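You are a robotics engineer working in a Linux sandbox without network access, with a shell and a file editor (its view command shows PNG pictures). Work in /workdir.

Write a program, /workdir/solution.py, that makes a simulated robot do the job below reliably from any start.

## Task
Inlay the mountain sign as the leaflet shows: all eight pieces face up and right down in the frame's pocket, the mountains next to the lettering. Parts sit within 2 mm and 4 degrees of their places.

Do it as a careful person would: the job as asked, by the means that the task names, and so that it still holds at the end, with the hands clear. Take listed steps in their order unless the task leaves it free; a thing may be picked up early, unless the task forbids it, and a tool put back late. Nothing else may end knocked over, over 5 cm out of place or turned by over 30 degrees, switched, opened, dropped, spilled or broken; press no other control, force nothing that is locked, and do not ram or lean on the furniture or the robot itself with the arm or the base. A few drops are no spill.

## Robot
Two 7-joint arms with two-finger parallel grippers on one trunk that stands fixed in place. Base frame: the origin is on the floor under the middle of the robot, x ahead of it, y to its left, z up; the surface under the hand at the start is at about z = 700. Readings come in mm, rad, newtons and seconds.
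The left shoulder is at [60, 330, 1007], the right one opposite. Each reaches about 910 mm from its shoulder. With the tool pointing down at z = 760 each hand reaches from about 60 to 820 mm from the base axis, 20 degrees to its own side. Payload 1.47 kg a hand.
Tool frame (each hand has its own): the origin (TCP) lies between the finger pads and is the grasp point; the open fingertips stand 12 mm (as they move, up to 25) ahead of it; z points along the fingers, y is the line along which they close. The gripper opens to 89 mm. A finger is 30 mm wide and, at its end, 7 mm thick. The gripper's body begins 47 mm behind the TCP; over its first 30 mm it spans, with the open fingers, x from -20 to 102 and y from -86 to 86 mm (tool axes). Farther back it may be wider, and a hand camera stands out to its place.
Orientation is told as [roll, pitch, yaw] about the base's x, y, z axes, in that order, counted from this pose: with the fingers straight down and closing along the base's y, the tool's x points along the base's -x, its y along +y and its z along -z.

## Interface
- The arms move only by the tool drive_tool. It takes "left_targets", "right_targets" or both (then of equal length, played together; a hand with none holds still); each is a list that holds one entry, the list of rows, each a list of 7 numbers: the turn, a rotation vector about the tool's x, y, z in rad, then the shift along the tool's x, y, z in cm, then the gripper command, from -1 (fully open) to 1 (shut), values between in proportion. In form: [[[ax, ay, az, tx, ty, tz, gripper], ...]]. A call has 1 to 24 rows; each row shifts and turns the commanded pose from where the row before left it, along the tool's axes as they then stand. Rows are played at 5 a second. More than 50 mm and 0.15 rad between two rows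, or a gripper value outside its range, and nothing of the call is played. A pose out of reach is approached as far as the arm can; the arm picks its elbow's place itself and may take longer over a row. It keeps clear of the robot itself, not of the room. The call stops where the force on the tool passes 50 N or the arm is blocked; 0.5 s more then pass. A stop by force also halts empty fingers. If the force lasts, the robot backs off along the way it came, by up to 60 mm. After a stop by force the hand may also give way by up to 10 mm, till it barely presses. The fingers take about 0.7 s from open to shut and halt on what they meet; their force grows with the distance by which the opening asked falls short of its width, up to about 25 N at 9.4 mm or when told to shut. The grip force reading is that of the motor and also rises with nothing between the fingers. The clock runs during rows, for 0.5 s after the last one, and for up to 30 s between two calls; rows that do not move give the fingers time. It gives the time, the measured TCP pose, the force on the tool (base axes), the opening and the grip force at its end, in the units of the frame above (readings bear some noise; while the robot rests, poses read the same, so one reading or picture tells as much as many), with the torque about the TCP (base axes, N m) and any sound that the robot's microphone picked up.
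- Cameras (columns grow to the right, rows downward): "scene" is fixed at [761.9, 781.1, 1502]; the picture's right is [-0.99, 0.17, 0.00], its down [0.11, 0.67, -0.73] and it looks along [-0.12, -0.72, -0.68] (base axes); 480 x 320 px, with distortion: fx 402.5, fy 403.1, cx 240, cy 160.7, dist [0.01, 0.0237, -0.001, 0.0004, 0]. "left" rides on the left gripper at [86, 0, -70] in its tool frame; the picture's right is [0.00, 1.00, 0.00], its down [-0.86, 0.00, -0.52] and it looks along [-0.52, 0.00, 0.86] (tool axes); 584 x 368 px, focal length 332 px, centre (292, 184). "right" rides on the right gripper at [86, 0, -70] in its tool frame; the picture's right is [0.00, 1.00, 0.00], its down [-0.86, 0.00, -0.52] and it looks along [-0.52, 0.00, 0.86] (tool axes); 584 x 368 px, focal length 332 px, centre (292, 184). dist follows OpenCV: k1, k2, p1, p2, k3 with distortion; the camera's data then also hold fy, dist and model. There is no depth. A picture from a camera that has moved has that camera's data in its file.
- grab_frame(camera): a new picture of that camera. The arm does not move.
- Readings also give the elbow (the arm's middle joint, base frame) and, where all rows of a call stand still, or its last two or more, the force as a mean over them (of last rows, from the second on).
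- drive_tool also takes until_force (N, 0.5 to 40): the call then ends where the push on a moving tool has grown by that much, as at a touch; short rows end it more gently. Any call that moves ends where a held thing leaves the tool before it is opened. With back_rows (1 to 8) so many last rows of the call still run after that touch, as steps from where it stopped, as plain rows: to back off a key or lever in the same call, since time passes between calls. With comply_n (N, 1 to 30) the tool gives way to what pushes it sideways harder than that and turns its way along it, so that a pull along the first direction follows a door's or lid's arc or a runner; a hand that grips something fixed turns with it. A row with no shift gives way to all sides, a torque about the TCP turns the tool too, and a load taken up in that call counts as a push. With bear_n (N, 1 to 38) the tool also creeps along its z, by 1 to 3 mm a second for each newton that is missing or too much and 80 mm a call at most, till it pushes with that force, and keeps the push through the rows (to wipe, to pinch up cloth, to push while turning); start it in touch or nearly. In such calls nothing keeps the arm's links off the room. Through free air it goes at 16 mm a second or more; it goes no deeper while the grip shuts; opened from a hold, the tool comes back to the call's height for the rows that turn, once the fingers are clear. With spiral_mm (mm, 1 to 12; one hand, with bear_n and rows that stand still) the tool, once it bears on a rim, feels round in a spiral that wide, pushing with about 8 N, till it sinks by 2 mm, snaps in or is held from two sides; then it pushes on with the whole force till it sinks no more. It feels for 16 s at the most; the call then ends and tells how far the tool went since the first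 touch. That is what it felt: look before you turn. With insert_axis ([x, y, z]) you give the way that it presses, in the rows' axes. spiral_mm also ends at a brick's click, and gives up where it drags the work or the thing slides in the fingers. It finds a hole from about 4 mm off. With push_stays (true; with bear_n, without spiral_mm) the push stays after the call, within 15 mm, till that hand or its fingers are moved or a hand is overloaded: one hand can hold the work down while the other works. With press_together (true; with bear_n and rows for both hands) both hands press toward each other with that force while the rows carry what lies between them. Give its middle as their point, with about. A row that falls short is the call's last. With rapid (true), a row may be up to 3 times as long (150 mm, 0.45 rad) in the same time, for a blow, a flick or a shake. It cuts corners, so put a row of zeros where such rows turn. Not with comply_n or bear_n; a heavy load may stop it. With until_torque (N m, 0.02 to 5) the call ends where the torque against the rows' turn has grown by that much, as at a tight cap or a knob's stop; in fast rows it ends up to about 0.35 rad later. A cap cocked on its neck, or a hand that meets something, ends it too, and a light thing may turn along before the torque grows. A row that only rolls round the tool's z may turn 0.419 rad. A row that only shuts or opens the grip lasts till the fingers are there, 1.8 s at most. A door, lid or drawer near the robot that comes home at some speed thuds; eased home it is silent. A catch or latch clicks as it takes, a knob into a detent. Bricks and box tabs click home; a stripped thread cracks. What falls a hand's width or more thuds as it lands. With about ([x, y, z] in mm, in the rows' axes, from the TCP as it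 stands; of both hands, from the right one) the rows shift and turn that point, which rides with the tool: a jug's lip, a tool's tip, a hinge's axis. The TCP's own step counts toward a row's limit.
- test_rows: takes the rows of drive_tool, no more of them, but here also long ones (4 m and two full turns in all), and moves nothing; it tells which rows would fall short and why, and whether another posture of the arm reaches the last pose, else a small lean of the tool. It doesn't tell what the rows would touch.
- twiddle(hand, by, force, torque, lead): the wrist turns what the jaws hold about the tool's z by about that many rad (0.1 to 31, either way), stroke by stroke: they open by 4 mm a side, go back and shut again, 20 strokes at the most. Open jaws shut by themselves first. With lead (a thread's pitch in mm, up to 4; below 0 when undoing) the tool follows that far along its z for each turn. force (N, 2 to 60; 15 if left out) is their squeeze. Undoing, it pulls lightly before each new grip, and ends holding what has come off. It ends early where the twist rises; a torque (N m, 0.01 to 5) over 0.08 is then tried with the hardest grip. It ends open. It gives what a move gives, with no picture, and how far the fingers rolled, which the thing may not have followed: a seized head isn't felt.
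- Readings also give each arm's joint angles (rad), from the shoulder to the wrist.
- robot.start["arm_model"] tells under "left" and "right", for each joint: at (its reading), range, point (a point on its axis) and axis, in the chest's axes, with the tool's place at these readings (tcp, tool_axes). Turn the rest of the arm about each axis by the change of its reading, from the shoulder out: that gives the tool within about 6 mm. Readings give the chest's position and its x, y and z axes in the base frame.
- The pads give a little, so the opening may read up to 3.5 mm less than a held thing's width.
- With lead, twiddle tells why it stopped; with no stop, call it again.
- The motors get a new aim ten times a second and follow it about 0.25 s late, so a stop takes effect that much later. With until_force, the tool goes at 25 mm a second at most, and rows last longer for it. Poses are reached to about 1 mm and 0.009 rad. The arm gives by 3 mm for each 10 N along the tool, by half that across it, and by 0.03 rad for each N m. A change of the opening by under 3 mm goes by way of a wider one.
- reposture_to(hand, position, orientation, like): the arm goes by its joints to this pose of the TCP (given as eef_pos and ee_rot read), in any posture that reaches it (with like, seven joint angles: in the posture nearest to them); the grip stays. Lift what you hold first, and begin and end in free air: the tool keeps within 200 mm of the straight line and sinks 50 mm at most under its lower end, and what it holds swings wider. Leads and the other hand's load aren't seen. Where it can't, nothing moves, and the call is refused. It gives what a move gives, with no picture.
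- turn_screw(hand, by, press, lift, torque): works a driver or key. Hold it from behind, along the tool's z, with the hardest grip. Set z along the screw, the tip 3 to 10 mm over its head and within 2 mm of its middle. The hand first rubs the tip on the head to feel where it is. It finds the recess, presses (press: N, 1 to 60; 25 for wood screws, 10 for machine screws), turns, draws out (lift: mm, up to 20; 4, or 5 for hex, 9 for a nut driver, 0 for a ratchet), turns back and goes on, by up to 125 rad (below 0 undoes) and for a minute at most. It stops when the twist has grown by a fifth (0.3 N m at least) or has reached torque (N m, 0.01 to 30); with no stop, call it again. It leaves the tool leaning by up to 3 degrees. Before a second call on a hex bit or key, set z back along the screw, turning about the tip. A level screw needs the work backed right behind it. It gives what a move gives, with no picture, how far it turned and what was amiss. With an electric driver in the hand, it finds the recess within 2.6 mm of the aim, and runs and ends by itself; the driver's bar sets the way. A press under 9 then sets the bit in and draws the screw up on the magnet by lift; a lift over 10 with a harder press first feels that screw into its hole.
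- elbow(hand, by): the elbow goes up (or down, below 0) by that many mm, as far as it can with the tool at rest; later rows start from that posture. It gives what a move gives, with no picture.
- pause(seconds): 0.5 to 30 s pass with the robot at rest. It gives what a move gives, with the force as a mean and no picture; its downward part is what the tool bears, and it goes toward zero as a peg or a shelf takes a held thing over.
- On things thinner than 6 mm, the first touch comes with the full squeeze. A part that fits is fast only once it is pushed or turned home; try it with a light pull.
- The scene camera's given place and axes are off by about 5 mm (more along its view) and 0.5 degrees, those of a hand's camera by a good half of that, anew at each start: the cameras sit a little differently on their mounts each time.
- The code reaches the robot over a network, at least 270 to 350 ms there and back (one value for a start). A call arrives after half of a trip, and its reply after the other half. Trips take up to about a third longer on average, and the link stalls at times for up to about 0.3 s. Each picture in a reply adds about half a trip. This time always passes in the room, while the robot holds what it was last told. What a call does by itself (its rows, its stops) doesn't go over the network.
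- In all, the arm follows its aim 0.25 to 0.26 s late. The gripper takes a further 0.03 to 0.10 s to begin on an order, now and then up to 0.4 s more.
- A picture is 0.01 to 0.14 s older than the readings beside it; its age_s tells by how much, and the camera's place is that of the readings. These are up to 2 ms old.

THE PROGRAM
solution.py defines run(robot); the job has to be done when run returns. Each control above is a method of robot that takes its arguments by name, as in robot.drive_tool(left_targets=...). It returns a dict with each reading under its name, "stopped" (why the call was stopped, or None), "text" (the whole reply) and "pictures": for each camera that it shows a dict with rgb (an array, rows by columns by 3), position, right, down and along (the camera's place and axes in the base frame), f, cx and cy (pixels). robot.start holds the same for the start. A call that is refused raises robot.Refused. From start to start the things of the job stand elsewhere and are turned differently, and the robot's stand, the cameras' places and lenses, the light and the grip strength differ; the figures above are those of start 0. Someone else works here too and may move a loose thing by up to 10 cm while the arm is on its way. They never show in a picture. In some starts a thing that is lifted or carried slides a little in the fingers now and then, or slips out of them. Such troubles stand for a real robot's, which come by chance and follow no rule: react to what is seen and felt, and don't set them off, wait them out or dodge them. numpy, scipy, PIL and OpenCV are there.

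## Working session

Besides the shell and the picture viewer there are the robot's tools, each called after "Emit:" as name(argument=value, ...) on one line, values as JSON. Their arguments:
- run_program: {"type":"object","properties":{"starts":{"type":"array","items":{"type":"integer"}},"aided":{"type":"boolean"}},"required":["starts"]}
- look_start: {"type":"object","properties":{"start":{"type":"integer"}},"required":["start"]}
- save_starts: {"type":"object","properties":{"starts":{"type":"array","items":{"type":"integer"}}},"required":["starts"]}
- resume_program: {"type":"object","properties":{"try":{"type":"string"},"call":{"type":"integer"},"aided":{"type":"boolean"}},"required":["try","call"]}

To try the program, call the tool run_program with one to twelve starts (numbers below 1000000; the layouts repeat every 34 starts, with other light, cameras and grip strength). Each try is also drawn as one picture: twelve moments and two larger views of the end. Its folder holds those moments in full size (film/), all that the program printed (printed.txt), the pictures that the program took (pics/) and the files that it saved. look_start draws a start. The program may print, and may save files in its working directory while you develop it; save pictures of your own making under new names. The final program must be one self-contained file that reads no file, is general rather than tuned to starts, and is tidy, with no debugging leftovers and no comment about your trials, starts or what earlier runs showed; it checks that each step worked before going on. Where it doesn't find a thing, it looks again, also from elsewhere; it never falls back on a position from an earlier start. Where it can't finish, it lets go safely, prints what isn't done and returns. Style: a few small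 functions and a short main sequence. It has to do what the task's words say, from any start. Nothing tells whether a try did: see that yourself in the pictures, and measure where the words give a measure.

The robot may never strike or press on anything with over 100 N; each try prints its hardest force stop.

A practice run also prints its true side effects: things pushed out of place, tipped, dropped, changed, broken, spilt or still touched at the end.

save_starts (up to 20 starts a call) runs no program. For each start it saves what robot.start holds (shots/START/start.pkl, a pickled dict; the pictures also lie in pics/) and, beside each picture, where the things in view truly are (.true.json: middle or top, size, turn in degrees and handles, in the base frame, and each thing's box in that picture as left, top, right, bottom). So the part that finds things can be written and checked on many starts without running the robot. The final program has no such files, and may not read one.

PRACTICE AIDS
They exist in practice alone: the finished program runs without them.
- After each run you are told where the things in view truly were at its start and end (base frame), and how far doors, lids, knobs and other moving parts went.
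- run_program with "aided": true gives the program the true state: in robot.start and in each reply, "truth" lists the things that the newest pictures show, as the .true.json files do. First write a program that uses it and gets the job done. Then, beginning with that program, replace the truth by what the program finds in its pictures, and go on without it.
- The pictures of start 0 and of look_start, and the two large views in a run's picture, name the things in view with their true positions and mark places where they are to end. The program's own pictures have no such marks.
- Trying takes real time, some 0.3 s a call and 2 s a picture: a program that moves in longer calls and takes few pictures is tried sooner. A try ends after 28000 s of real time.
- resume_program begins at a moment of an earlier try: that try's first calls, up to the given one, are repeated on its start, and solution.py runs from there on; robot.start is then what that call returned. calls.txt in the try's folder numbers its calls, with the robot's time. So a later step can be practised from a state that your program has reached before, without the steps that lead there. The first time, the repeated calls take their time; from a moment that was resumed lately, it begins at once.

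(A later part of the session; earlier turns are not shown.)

Emit:
run_program(starts=[78,88,89,90,91,102,103,104,105,106,110,112])

```text
start 78: the program ran to its end; ended at 791 s after 413 calls; force stops 0; side effects: none; picture: runs/038_start78/film.png
truly, at the start (base frame, mm): maple sign frame middle [662.0, 327.0, 710.0], turned -96.0 degrees; brown mountain piece middle [676.0, 178.0, 712.0], turned -88.0 degrees; blue sky piece middle [492.0, 213.0, 709.0], turned 71.0 degrees; red mountain piece middle [461.0, 495.0, 712.0], turned -92.0 degrees; blue sky piece middle [552.0, 484.0, 709.0], turned -72.0 degrees; brown mountain piece middle [508.0, 313.0, 712.0], turned -83.0 degrees; blue sky piece middle [642.0, 495.0, 709.0], turned -107.0 degrees; red mountain piece middle [763.0, 486.0, 712.0], turned -75.0 degrees; blue sky piece middle [485.0, 387.0, 709.0], turned -76.0 degrees; cast cap lifter middle [573.0, 631.0, 711.0], turned -76.0 degrees
truly, at the end (base frame, mm): maple sign frame middle [662.0, 327.0, 710.0], turned -96.0 degrees; brown mountain piece middle [662.0, 388.0, 725.0], turned -96.0 degrees; blue sky piece middle [694.0, 385.0, 722.0], turned -96.0 degrees; red mountain piece middle [658.0, 348.0, 725.0], turned -96.0 degrees; blue sky piece middle [696.0, 345.0, 722.0], turned -96.0 degrees; brown mountain piece middle [649.0, 309.0, 725.0], turned -96.0 degrees; blue sky piece middle [692.0, 305.0, 722.0], turned -96.0 degrees; red mountain piece middle [645.0, 270.0, 725.0], turned -96.0 degrees; blue sky piece middle [679.0, 265.0, 722.0], turned -96.0 degrees; wax tin lid middle [175.0, -695.0, 863.0], turned -80.0 degrees; wax tin middle [175.0, -695.0, 848.0], turned -80.0 degrees
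truly, parts that move: sanding disc turns from 0 (shut) to 360 (open) degrees: 0 at the start, 0 to 0 on the way, 0 at the end
Looking again: the red mountain piece 4 slipped out of the fingers.
Looking again: the red mountain piece 4 slipped out of the fingers.

start 88: the program ran to its end; ended at 801 s after 411 calls; force stops 0; side effects: none; picture: runs/038_start88/film.png
truly, at the start (base frame, mm): maple sign frame middle [620.0, -132.0, 710.0], turned -140.0 degrees; brown mountain piece middle [503.0, -272.0, 712.0], turned -132.0 degrees; blue sky piece middle [432.0, -184.0, 709.0], turned -155.0 degrees; red mountain piece middle [618.0, 82.0, 712.0], turned -126.0 degrees; blue sky piece middle [694.0, 154.0, 709.0], turned -129.0 degrees; brown mountain piece middle [461.0, -41.0, 712.0], turned 135.0 degrees; blue sky piece middle [696.0, 35.0, 709.0], turned -145.0 degrees; red mountain piece middle [795.0, -69.0, 712.0], turned -111.0 degrees; blue sky piece middle [565.0, 25.0, 709.0], turned -129.0 degrees; cast cap lifter middle [780.0, 112.0, 711.0], turned -121.0 degrees; cast cap lifter middle [872.0, 175.0, 711.0], turned -133.0 degrees; cast cap lifter middle [935.0, 266.0, 711.0], turned -145.0 degrees
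truly, at the end (base frame, mm): maple sign frame middle [619.0, -125.0, 710.0], turned -140.0 degrees; brown mountain piece middle [661.0, -81.0, 725.0], turned -140.0 degrees; blue sky piece middle [681.0, -105.0, 722.0], turned -140.0 degrees; red mountain piece middle [631.0, -107.0, 725.0], turned -140.0 degrees; blue sky piece middle [656.0, -136.0, 722.0], turned -140.0 degrees; brown mountain piece middle [598.0, -130.0, 725.0], turned -140.0 degrees; blue sky piece middle [625.0, -162.0, 722.0], turned -140.0 degrees; red mountain piece middle [568.0, -155.0, 725.0], turned -140.0 degrees; blue sky piece middle [589.0, -182.0, 722.0], turned -140.0 degrees
truly, parts that move: sanding disc turns from 0 (shut) to 360 (open) degrees: 0 at the start, 0 to 0 on the way, 0 at the end
Looking again: the red mountain piece 4 is not where it was.

start 89: the program ran to its end; ended at 753 s after 394 calls; force stops 0; side effects: none; picture: runs/038_start89/film.png
truly, at the start (base frame, mm): maple sign frame middle [454.0, 284.0, 710.0], turned -89.0 degrees; brown mountain piece middle [409.0, 113.0, 712.0], turned -107.0 degrees; blue sky piece middle [303.0, 108.0, 709.0], turned -79.0 degrees; red mountain piece middle [271.0, 444.0, 712.0], turned -109.0 degrees; blue sky piece middle [280.0, 521.0, 709.0], turned -83.0 degrees; brown mountain piece middle [302.0, 213.0, 712.0], turned -91.0 degrees; blue sky piece middle [362.0, 458.0, 709.0], turned -105.0 degrees; red mountain piece middle [480.0, 428.0, 712.0], turned -77.0 degrees; blue sky piece middle [291.0, 315.0, 709.0], turned -80.0 degrees; cast cap lifter middle [373.0, 581.0, 711.0], turned -76.0 degrees; leaflet middle [559.0, 695.0, 833.0], turned -92.0 degrees;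 cast cap lifter middle [393.0, 690.0, 711.0], turned -88.0 degrees; cast cap lifter middle [373.0, 799.0, 711.0], turned -100.0 degrees
truly, at the end (base frame, mm): maple sign frame middle [453.0, 284.0, 710.0], turned -89.0 degrees; brown mountain piece middle [445.0, 344.0, 725.0], turned -88.0 degrees; blue sky piece middle [477.0, 345.0, 722.0], turned -89.0 degrees; red mountain piece middle [446.0, 305.0, 725.0], turned -88.0 degrees; blue sky piece middle [484.0, 305.0, 722.0], turned -89.0 degrees; brown mountain piece middle [443.0, 265.0, 725.0], turned -88.0 degrees; blue sky piece middle [486.0, 266.0, 722.0], turned -88.0 degrees; red mountain piece middle [444.0, 225.0, 725.0], turned -88.0 degrees; blue sky piece middle [478.0, 226.0, 722.0], turned -88.0 degrees; cast cap lifter middle [373.0, 581.0, 711.0], turned -76.0 degrees; hose cuff middle [390.0, -725.0, 859.0], turned -90.0 degrees
Looking again: the brown mountain piece 1 slipped out of the fingers.
Looking again: the blue sky piece 3 slipped out of the fingers.

start 90: the program ran to its end; ended at 1039 s after 517 calls; force stops 0; side effects: none; picture: runs/038_start90/film.png
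truly, at the start (base frame, mm): maple sign frame middle [654.0, -32.0, 710.0], turned -135.0 degrees; brown mountain piece middle [489.0, -91.0, 712.0], turned -126.0 degrees; blue sky piece middle [443.0, -22.0, 709.0], turned 133.0 degrees; red mountain piece middle [660.0, 168.0, 712.0], turned -145.0 degrees; blue sky piece middle [732.0, 261.0, 709.0], turned -129.0 degrees; brown mountain piece middle [512.0, 63.0, 712.0], turned -138.0 degrees; blue sky piece middle [756.0, 106.0, 709.0], turned -137.0 degrees; red mountain piece middle [819.0, 45.0, 712.0], turned -150.0 degrees; blue sky piece middle [589.0, 114.0, 709.0], turned -126.0 degrees
truly, at the end (base frame, mm): maple sign frame middle [664.0, -82.0, 710.0], turned -137.0 degrees; brown mountain piece middle [704.0, -37.0, 725.0], turned -137.0 degrees; blue sky piece middle [726.0, -60.0, 722.0], turned -137.0 degrees; red mountain piece middle [675.0, -64.0, 725.0], turned -137.0 degrees; blue sky piece middle [701.0, -92.0, 722.0], turned -137.0 degrees; brown mountain piece middle [643.0, -88.0, 725.0], turned -137.0 degrees; blue sky piece middle [672.0, -119.0, 722.0], turned -137.0 degrees; red mountain piece middle [613.0, -115.0, 725.0], turned -137.0 degrees; blue sky piece middle [638.0, -140.0, 722.0], turned -138.0 degrees
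Looking again: the frame does not feel as high as it looks.
Looking again: the brown mountain piece 1 has to be found first.
Looking again: the red mountain piece 2 slipped out of the fingers.
Looking again: the blue sky piece 2 slipped out of the fingers.

start 91: the program ran to its end; ended at 2300 s after 1177 calls; force stops 0; side effects: none; picture: runs/038_start91/film.png
truly, at the start (base frame, mm): maple sign frame middle [574.0, -90.0, 710.0], turned -130.0 degrees; brown mountain piece middle [459.0, -192.0, 712.0], turned -110.0 degrees; blue sky piece middle [353.0, -100.0, 709.0], turned -151.0 degrees; red mountain piece middle [544.0, 130.0, 712.0], turned -150.0 degrees; blue sky piece middle [627.0, 223.0, 709.0], turned -132.0 degrees; brown mountain piece middle [443.0, 0.0, 712.0], turned -114.0 degrees; blue sky piece middle [639.0, 86.0, 709.0], turned -11.0 degrees; red mountain piece middle [707.0, -13.0, 712.0], turned -131.0 degrees; blue sky piece middle [467.0, 79.0, 709.0], turned -132.0 degrees
truly, at the end (base frame, mm): maple sign frame middle [575.0, -89.0, 710.0], turned -131.0 degrees; brown mountain piece middle [609.0, -39.0, 725.0], turned -131.0 degrees; blue sky piece middle [352.0, -104.0, 709.0], turned -130.0 degrees; red mountain piece middle [583.0, -69.0, 725.0], turned -131.0 degrees; blue sky piece middle [627.0, 223.0, 709.0], turned -132.0 degrees; brown mountain piece middle [554.0, -97.0, 725.0], turned -131.0 degrees; blue sky piece middle [639.0, 86.0, 709.0], turned -11.0 degrees; red mountain piece middle [529.0, -127.0, 725.0], turned -131.0 degrees; blue sky piece middle [467.0, 79.0, 709.0], turned -132.0 degrees
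Looking again: the blue sky piece 1 cannot be brought to a handy place.
Looking again: the blue sky piece 1 cannot be brought to a handy place.
Looking again: the blue sky piece 1 cannot be brought to a handy place.
Looking again: the blue sky piece 1 cannot be brought to a handy place.
Looking again: the blue sky piece 1 slipped out of the fingers.
Looking again: the blue sky piece 1 cannot be brought to a handy place.
Looking again: the blue sky piece 1 slipped out of the fingers.
Looking again: the blue sky piece 1 cannot be brought to a handy place.
Looking again: the blue sky piece 1 cannot be brought to a handy place.
Looking again: the blue sky piece 1 cannot be brought to a handy place.
Giving up: too many tries.
Not done: the blue sky piece 1 is not inlaid.
Not done: the blue sky piece 2 is not inlaid.
Not done: the blue sky piece 3 is not inlaid.
Not done: the blue sky piece 4 is not inlaid.

start 102: the program ran to its end; ended at 721 s after 366 calls; force stops 0; side effects: none; picture: runs/038_start102/film.png
truly, at the start (base frame, mm): maple sign frame middle [589.0, -118.0, 710.0], turned -121.0 degrees; brown mountain piece middle [486.0, -264.0, 712.0], turned 119.0 degrees; blue sky piece middle [370.0, -93.0, 709.0], turned -105.0 degrees; red mountain piece middle [585.0, 115.0, 712.0], turned -136.0 degrees; blue sky piece middle [648.0, 180.0, 709.0], turned -112.0 degrees; brown mountain piece middle [425.0, -29.0, 712.0], turned -149.0 degrees; blue sky piece middle [654.0, 36.0, 709.0], turned -126.0 degrees; red mountain piece middle [782.0, -72.0, 712.0], turned -137.0 degrees; blue sky piece middle [490.0, 20.0, 709.0], turned -143.0 degrees; cast cap lifter middle [745.0, 147.0, 711.0], turned -121.0 degrees
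truly, at the end (base frame, mm): maple sign frame middle [589.0, -118.0, 710.0], turned -121.0 degrees; brown mountain piece middle [615.0, -63.0, 725.0], turned -121.0 degrees; blue sky piece middle [642.0, -79.0, 722.0], turned -121.0 degrees; red mountain piece middle [594.0, -97.0, 725.0], turned -121.0 degrees; blue sky piece middle [627.0, -116.0, 722.0], turned -121.0 degrees; brown mountain piece middle [570.0, -129.0, 725.0], turned -121.0 degrees; blue sky piece middle [607.0, -151.0, 722.0], turned -121.0 degrees; red mountain piece middle [550.0, -163.0, 725.0], turned -121.0 degrees; blue sky piece middle [580.0, -181.0, 722.0], turned -121.0 degrees
truly, parts that move: sanding disc turns from 0 (shut) to 360 (open) degrees: 0 at the start, 0 to 0 on the way, 0 at the end
Looking again: the fingers met something beside the brown mountain piece 1.

start 103: the program ran to its end; ended at 741 s after 383 calls; force stops 0; side effects: none; picture: runs/038_start103/film.png
truly, at the start (base frame, mm): maple sign frame middle [629.0, -247.0, 710.0], turned -141.0 degrees; brown mountain piece middle [466.0, -295.0, 712.0], turned -123.0 degrees; blue sky piece middle [381.0, -212.0, 709.0], turned -10.0 degrees; red mountain piece middle [617.0, 7.0, 712.0], turned -157.0 degrees; blue sky piece middle [682.0, 80.0, 709.0], turned -112.0 degrees; brown mountain piece middle [473.0, -147.0, 712.0], turned -146.0 degrees; blue sky piece middle [710.0, -91.0, 709.0], turned -165.0 degrees; red mountain piece middle [806.0, -189.0, 712.0], turned -145.0 degrees; blue sky piece middle [550.0, -36.0, 709.0], turned -150.0 degrees
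truly, at the end (base frame, mm): maple sign frame middle [629.0, -246.0, 710.0], turned -141.0 degrees; brown mountain piece middle [672.0, -203.0, 725.0], turned -141.0 degrees; blue sky piece middle [693.0, -228.0, 722.0], turned -141.0 degrees; red mountain piece middle [641.0, -228.0, 725.0], turned -141.0 degrees; blue sky piece middle [666.0, -258.0, 722.0], turned -141.0 degrees; brown mountain piece middle [607.0, -251.0, 725.0], turned -141.0 degrees; blue sky piece middle [635.0, -283.0, 722.0], turned -141.0 degrees; red mountain piece middle [576.0, -276.0, 725.0], turned -141.0 degrees; blue sky piece middle [598.0, -303.0, 722.0], turned -141.0 degrees
truly, parts that move: sanding disc turns from 0 (shut) to 360 (open) degrees: 0 at the start, 0 to 0 on the way, 0 at the end
Looking again: the red mountain piece 4 has to be found first.

start 104: the program ran to its end; ended at 769 s after 389 calls; force stops 0; side effects: none; picture: runs/038_start104/film.png
truly, at the start (base frame, mm): maple sign frame middle [618.0, -158.0, 710.0], turned -135.0 degrees; brown mountain piece middle [509.0, -276.0, 712.0], turned -171.0 degrees; blue sky piece middle [381.0, -151.0, 709.0], turned -158.0 degrees; red mountain piece middle [610.0, 96.0, 712.0], turned -144.0 degrees; blue sky piece middle [686.0, 167.0, 709.0], turned -130.0 degrees; brown mountain piece middle [501.0, -57.0, 712.0], turned 62.0 degrees; blue sky piece middle [702.0, -30.0, 709.0], turned -129.0 degrees; red mountain piece middle [827.0, -121.0, 712.0], turned -137.0 degrees; blue sky piece middle [589.0, 21.0, 709.0], turned -129.0 degrees; cast cap lifter middle [780.0, 112.0, 711.0], turned -121.0 degrees; cast cap lifter middle [872.0, 175.0, 711.0], turned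 -133.0 degrees
truly, at the end (base frame, mm): maple sign frame middle [616.0, -156.0, 710.0], turned -135.0 degrees; brown mountain piece middle [654.0, -109.0, 725.0], turned -135.0 degrees; blue sky piece middle [676.0, -132.0, 722.0], turned -135.0 degrees; red mountain piece middle [626.0, -137.0, 725.0], turned -135.0 degrees; blue sky piece middle [653.0, -164.0, 722.0], turned -135.0 degrees; brown mountain piece middle [595.0, -163.0, 725.0], turned -135.0 degrees; blue sky piece middle [625.0, -192.0, 722.0], turned -135.0 degrees; red mountain piece middle [567.0, -191.0, 725.0], turned -135.0 degrees; blue sky piece middle [592.0, -215.0, 722.0], turned -135.0 degrees
truly, parts that move: sanding disc turns from 0 (shut) to 360 (open) degrees: 0 at the start, 0 to 0 on the way, 0 at the end
Looking again: the fingers missed the blue sky piece 2.

start 105: the program ran to its end; ended at 884 s after 441 calls; force stops 0; side effects: none; picture: runs/038_start105/film.png
truly, at the start (base frame, mm): maple sign frame middle [632.0, -100.0, 710.0], turned -132.0 degrees; brown mountain piece middle [479.0, -172.0, 712.0], turned -120.0 degrees; blue sky piece middle [416.0, -85.0, 709.0], turned 126.0 degrees; red mountain piece middle [614.0, 117.0, 712.0], turned -158.0 degrees; blue sky piece middle [690.0, 159.0, 709.0], turned -132.0 degrees; brown mountain piece middle [509.0, -5.0, 712.0], turned -119.0 degrees; blue sky piece middle [693.0, 54.0, 709.0], turned -140.0 degrees; red mountain piece middle [794.0, -6.0, 712.0], turned -154.0 degrees; blue sky piece middle [554.0, 57.0, 709.0], turned -120.0 degrees
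truly, at the end (base frame, mm): maple sign frame middle [631.0, -98.0, 710.0], turned -132.0 degrees; brown mountain piece middle [667.0, -49.0, 725.0], turned -132.0 degrees; blue sky piece middle [691.0, -71.0, 722.0], turned -132.0 degrees; red mountain piece middle [641.0, -79.0, 725.0], turned -132.0 degrees; blue sky piece middle [669.0, -105.0, 722.0], turned -132.0 degrees; brown mountain piece middle [611.0, -106.0, 725.0], turned -132.0 degrees; blue sky piece middle [642.0, -134.0, 722.0], turned -132.0 degrees; red mountain piece middle [584.0, -135.0, 725.0], turned -132.0 degrees; blue sky piece middle [610.0, -158.0, 722.0], turned -132.0 degrees
Looking again: the red mountain piece 4 slipped out of the fingers.
Looking again: the blue sky piece 2 slipped out of the fingers.
Looking again: the blue sky piece 2 slipped out of the fingers.

start 106: the program ran to its end; ended at 884 s after 450 calls; force stops 0; side effects: none; picture: runs/038_start106/film.png
truly, at the start (base frame, mm): maple sign frame middle [643.0, -97.0, 710.0], turned -151.0 degrees; brown mountain piece middle [461.0, -157.0, 712.0], turned -121.0 degrees; blue sky piece middle [384.0, -65.0, 709.0], turned -150.0 degrees; red mountain piece middle [608.0, 168.0, 712.0], turned -140.0 degrees; blue sky piece middle [687.0, 240.0, 709.0], turned -130.0 degrees; brown mountain piece middle [452.0, 8.0, 712.0], turned -145.0 degrees; blue sky piece middle [712.0, 52.0, 709.0], turned -131.0 degrees; red mountain piece middle [818.0, -40.0, 712.0], turned -135.0 degrees; blue sky piece middle [541.0, 38.0, 709.0], turned -132.0 degrees
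truly, at the end (base frame, mm): maple sign frame middle [644.0, -96.0, 710.0], turned -151.0 degrees; brown mountain piece middle [694.0, -61.0, 725.0], turned -151.0 degrees; blue sky piece middle [709.0, -89.0, 722.0], turned -151.0 degrees; red mountain piece middle [659.0, -81.0, 725.0], turned -151.0 degrees; blue sky piece middle [678.0, -115.0, 722.0], turned -151.0 degrees; brown mountain piece middle [623.0, -97.0, 725.0], turned -151.0 degrees; blue sky piece middle [643.0, -134.0, 722.0], turned -151.0 degrees; red mountain piece middle [588.0, -116.0, 725.0], turned -151.0 degrees; blue sky piece middle [605.0, -146.0, 722.0], turned -151.0 degrees
Looking again: the red mountain piece 2 is not where it was.
Looking again: the fingers missed the brown mountain piece 3.
Looking again: the blue sky piece 1 slipped out of the fingers.
Looking again: the fingers met something beside the blue sky piece 3.

start 110: the program ran to its end; ended at 625 s after 344 calls; force stops 0; side effects: none; picture: runs/038_start110/film.png
truly, at the start (base frame, mm): maple sign frame middle [636.0, 285.0, 710.0], turned -90.0 degrees; brown mountain piece middle [665.0, 128.0, 712.0], turned -65.0 degrees; blue sky piece middle [500.0, 155.0, 709.0], turned -90.0 degrees; red mountain piece middle [477.0, 447.0, 712.0], turned -92.0 degrees; blue sky piece middle [454.0, 511.0, 709.0], turned -90.0 degrees; brown mountain piece middle [480.0, 231.0, 712.0], turned -100.0 degrees; blue sky piece middle [641.0, 442.0, 709.0], turned -71.0 degrees; red mountain piece middle [756.0, 453.0, 712.0], turned -86.0 degrees; blue sky piece middle [486.0, 339.0, 709.0], turned -107.0 degrees; cast cap lifter middle [573.0, 581.0, 711.0], turned -76.0 degrees
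truly, at the end (base frame, mm): maple sign frame middle [635.0, 285.0, 710.0], turned -90.0 degrees; brown mountain piece middle [628.0, 345.0, 725.0], turned -90.0 degrees; blue sky piece middle [661.0, 345.0, 722.0], turned -90.0 degrees; red mountain piece middle [629.0, 305.0, 725.0], turned -90.0 degrees; blue sky piece middle [667.0, 305.0, 722.0], turned -90.0 degrees; brown mountain piece middle [625.0, 266.0, 725.0], turned -90.0 degrees; blue sky piece middle [668.0, 266.0, 722.0], turned -90.0 degrees; red mountain piece middle [625.0, 226.0, 725.0], turned -90.0 degrees; blue sky piece middle [660.0, 226.0, 722.0], turned -90.0 degrees
Looking again: the red mountain piece 4 has to be found first.
Looking again: the red mountain piece 4 is not where it was.

start 112: the program ran to its end; ended at 621 s after 341 calls; force stops 0; side effects: none; picture: runs/038_start112/film.png
truly, at the start (base frame, mm): maple sign frame middle [662.0, 328.0, 710.0], turned -96.0 degrees; brown mountain piece middle [676.0, 178.0, 712.0], turned -88.0 degrees; blue sky piece middle [492.0, 213.0, 709.0], turned 71.0 degrees; red mountain piece middle [461.0, 495.0, 712.0], turned -92.0 degrees; blue sky piece middle [552.0, 484.0, 709.0], turned -72.0 degrees; brown mountain piece middle [508.0, 314.0, 712.0], turned -83.0 degrees; blue sky piece middle [642.0, 495.0, 709.0], turned -107.0 degrees; red mountain piece middle [763.0, 486.0, 712.0], turned -75.0 degrees; blue sky piece middle [485.0, 387.0, 709.0], turned -76.0 degrees
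truly, at the end (base frame, mm): maple sign frame middle [671.0, 356.0, 710.0], turned -96.0 degrees; brown mountain piece middle [671.0, 417.0, 725.0], turned -95.0 degrees; blue sky piece middle [703.0, 413.0, 722.0], turned -96.0 degrees; red mountain piece middle [667.0, 377.0, 725.0], turned -95.0 degrees; blue sky piece middle [705.0, 373.0, 722.0], turned -96.0 degrees; brown mountain piece middle [658.0, 337.0, 725.0], turned -96.0 degrees; blue sky piece middle [701.0, 332.0, 722.0], turned -96.0 degrees; red mountain piece middle [654.0, 298.0, 725.0], turned -96.0 degrees; blue sky piece middle [689.0, 294.0, 722.0], turned -96.0 degrees; wax tin lid middle [175.0, -695.0, 863.0], turned -80.0 degrees; wax tin middle [175.0, -695.0, 848.0], turned -80.0 degrees
truly, parts that move: sanding disc turns from 0 (shut) to 360 (open) degrees: 0 at the start, 0 to 0 on the way, 0 at the end
Looking again: the frame is not where it was.
```

```bash
cd /workdir; ls; ls runs | tail -20; cat dev/brief.sh; wc -l src/*.py; dev/brief.sh 038_start91 | head -120
```

```text
build.sh
dev
pics
runs
shots
solution.py
src
start0
037_start80
037_start81
037_start82
037_start83
037_start84
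037_start85
037_start86
037_start87
038_start102
038_start103
038_start104
038_start105
038_start106
038_start110
038_start112
038_start78
038_start88
038_start89
038_start90
038_start91
#!/bin/sh
# one line per event of some runs
for r in "$@"; do echo "== $r"; grep -E "Looking again|TIGHT|UNTWIST|nudge|STOP|Not done|Giving|located|PLAN|FLIP|LETGO|EMPTY|NUDGE|slid |laid|test:" /workdir/runs/$r/log.txt | grep -v "on purpose\|STOP.*left the tool" | sed -E 's/(blue|brown|red) (sky|mountain) piece /\2/; s/Looking again/!!/; s/mountain/M/; s/sky/S/' | awk '{ if ($3=="located") {print $1,"loc",$4,$5,$6,$9,$10,$11,$12,$13} else if ($3=="PLAN"||$3=="FLIP") {print $1,$3,$4,$5,$6,$7,$8,($NF=="None"?"slot":"table " $(NF-4) " " $(NF-1) " " $NF)} else if ($3=="laid") {print "laid",$4,$5,$6} else print substr($0,1,120) }' | tr '\n' '|' | cut -c1-4500; echo; done
  175 src/a_model.py
  494 src/b_vision.py
  229 src/c_arm.py
  431 src/d_plan.py
  277 src/e_job.py
  312 src/f_work.py
 1918 total
== 038_start91
[85 PLAN M1 right 0.00 39.70 57.70 slot|[113 PLAN M2 right 0.00 39.70 57.70 slot|[138 PLAN M3 right 0.00 39.70 57.70 slot|[166 PLAN M4 right 2.58 65.51 83.51 table 699.5 tilt 0.0,0.0>|laid <0.1 1.5 0.0|[183 PLAN M4 right 0.00 39.70 57.70 slot|[225 PLAN S1 left 0.36 39.70 57.70 table 699.5 tilt 0.0,0.0>|laid <-0.4 -0.2 2.1|[240 PLAN S1 left 0.06 39.70 57.70 table 699.5 tilt 0.0,0.0>|laid <-0.5 1.1 0.4|[257 PLAN S1 left 0.06 39.70 57.70 table 699.5 tilt 0.0,0.0>|laid <1.3 0.6 0.2|[272 PLAN S1 left 0.06 39.70 57.70 table 699.5 tilt 0.0,0.0>|laid <0.5 0.7 0.0|[289 PLAN S1 left 0.06 39.70 57.70 table 699.5 tilt 0.0,0.0>|laid <-1.1 -0.8 0.9|[306 PLAN S1 left 0.06 39.70 57.70 table 699.5 tilt 0.0,0.0>|laid <-2.0 -0.2 0.7|!!: the S1 cannot be brought to a handy place.|[335 loc S1 2.77 0.74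 699.5 yaw -130.9 tilt 0.0,-0.0>|[335 PLAN S1 left 0.06 39.70 57.70 table 699.5 tilt 0.0,0.0>|laid <-0.8 1.0 0.1|[352 PLAN S1 left 0.06 39.70 57.70 table 699.5 tilt 0.0,0.0>|laid <1.0 0.5 0.1|[368 PLAN S1 left 0.06 39.70 57.70 table 699.5 tilt 0.0,0.0>|laid <0.1 1.2 1.5|[385 PLAN S1 left 0.06 39.70 57.70 table 699.5 tilt 0.0,0.0>|laid <1.6 0.5 1.5|[400 PLAN S1 left 0.06 39.70 57.70 table 699.5 tilt 0.0,0.0>|laid <-0.9 -0.1 0.2|[417 PLAN S1 left 0.06 39.70 57.70 table 699.5 tilt 0.0,0.0>|laid <0.8 -0.6 0.4|!!: the S1 cannot be brought to a handy place.|[444 loc S1 2.79 0.78 699.5 yaw -130.6 tilt 0.0,-0.0>|[444 PLAN S1 left 0.06 39.70 57.70 table 699.5 tilt 0.0,0.0>|laid <-0.3 -1.5 0.3|[459 PLAN S1 left 0.06 39.70 57.70 table 699.5 tilt 0.0,0.0>|laid <0.5 0.8 1.3|[475 PLAN S1 left 0.06 39.70 57.70 table 699.5 tilt 0.0,0.0>|laid <0.1 -0.5 0.1|[492 PLAN S1 left 0.06 39.70 57.70 table 699.5 tilt 0.0,0.0>|laid <1.5 1.6 0.2|[508 PLAN S1 left 0.06 39.70 57.70 table 699.5 tilt 0.0,0.0>|laid <0.2 0.7 0.2|[525 PLAN S1 left 0.06 39.70 57.70 table 699.5 tilt 0.0,0.0>|laid <0.4 0.3 -0.0|!!: the S1 cannot be brought to a handy place.|[555 loc S1 2.83 0.76 699.5 yaw -130.2 tilt 0.0,-0.0>|[555 PLAN S1 left 0.06 39.70 57.70 table 699.5 tilt 0.0,0.0>|laid <-0.3 0.4 -0.2|[571 PLAN S1 left 0.06 39.70 57.70 table 699.5 tilt 0.0,0.0>|laid <-0.8 -0.5 1.0|[588 PLAN S1 left 0.06 39.70 57.70 table 699.5 tilt 0.0,0.0>|laid <-0.1 0.4 1.3|[605 PLAN S1 left 0.06 39.70 57.70 table 699.5 tilt 0.0,0.0>|laid <0.5 1.9 0.1|[620 PLAN S1 left 0.06 39.70 57.70 table 699.5 tilt 0.0,0.0>|laid <1.1 0.6 0.9|[635 PLAN S1 left 0.06 39.70 57.70 table 699.5 tilt 0.0,0.0>|laid <-0.0 1.4 -0.2|!!: the S1 cannot be brought to a handy place.|[665 loc S1 2.80 0.79 699.5 yaw -130.6 tilt 0.0,-0.0>|[665 PLAN S1 left 0.06 39.70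 57.70 table 699.5 tilt 0.0,0.0>|!!: the S1 slipped out of the fingers.|[691 loc S1 2.81 0.95 699.5 yaw -139.3 tilt 1.1,-1.1>|[691 PLAN S1 left 0.10 39.70 57.70 table 699.5 tilt 0.0,0.0>|laid <0.8 -0.1 0.7|[706 PLAN S1 left 0.06 39.70 57.70 table 699.5 tilt 0.0,0.0>|laid <0.3 0.4 0.7|[721 PLAN S1 left 0.06 39.70 57.70 table 699.5 tilt 0.0,0.0>|laid <-0.2 -0.3 -0.1|[738 PLAN S1 left 0.06 39.70 57.70 table 699.5 tilt 0.0,0.0>|laid <-0.1 0.5 0.8|[755 PLAN S1 left 0.06 39.70 57.70 table 699.5 tilt 0.0,0.0>|laid <-0.3 0.1 1.3|[771 PLAN S1 left 0.06 39.70 57.70 table 699.5 tilt 0.0,0.0>|laid <-0.1 -0.0 1.2|!!: the S1 cannot be brought to a handy place.|[801 loc S1 2.78 0.76 699.5 yaw -130.7 tilt 0.0,-0.0>|[801 PLAN S1 left 0.06 39.70 57.70 table 699.5 tilt 0.0,0.0>|laid <0.1 1.4 0.2|[818 PLAN S1 left 0.06 39.70 57.70 table 699.5 tilt 0.0,0.0>|laid <-0.2 -0.0 1.0|[835 PLAN S1 left 0.06 39.70 57.70 table 699.5 tilt 0.0,0.0>|!!: the S1 slipped out of the fingers.|[859 loc S1 2.78 0.80 699.5 yaw -136.7 tilt 0.0,-0.0>|[859 PLAN S1 left 0.06 39.70 57.70 table 699.5 tilt 0.0,0.0>|laid <0.7 0.3 0.3|[877 PLAN S1 left 0.06 39.70 57.70 table 699.5 tilt 0.0,0.0>|laid <0.1 1.1 0.5|[894 PLAN S1 left 0.06 39.70 57.70 table 699.5 tilt 0.0,0.0>|laid <-0.7 1.2 0.7|[910 PLAN S1 left 0.06 39.70 57.70 table 699.5 tilt 0.0,0.0>|laid <-0.1 0.5 1.2|[926 PLAN S1 left 0.06 39.70 57.70 table 699.5 tilt 0.0,0.0>|laid <0.5 -0.2 0.3|[943 PLAN S1 left 0.06 39.70 57.70 table 699.5 tilt 0.0,0.0>|laid <-0.2 -1.3 0.2|!!: the S1 cannot be brought to a handy place.|[970 loc S1 2.80 0.78 699.5 yaw -130.4 tilt 0.0,-0.0>|[970 PLAN S1 left 0.06 39.70 57.70 table 699.5 tilt 0.0,0.0>|laid <0.7 1.1 1.0|[987 PLAN S1 left 0.06 39.70 57.70 table 699.5 tilt 0.0,0.0>|laid <-0.2 -0.2 -0.2|[1004 PLAN S1 left 0.06 39.70 57.70 table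 699.5 tilt 0.0,0.0>|laid <-0.3 0.5 -0.1|[1019 PLAN S1 left 0.06 39.70 57.70 table 699.5 tilt 0.0,0.0>
```

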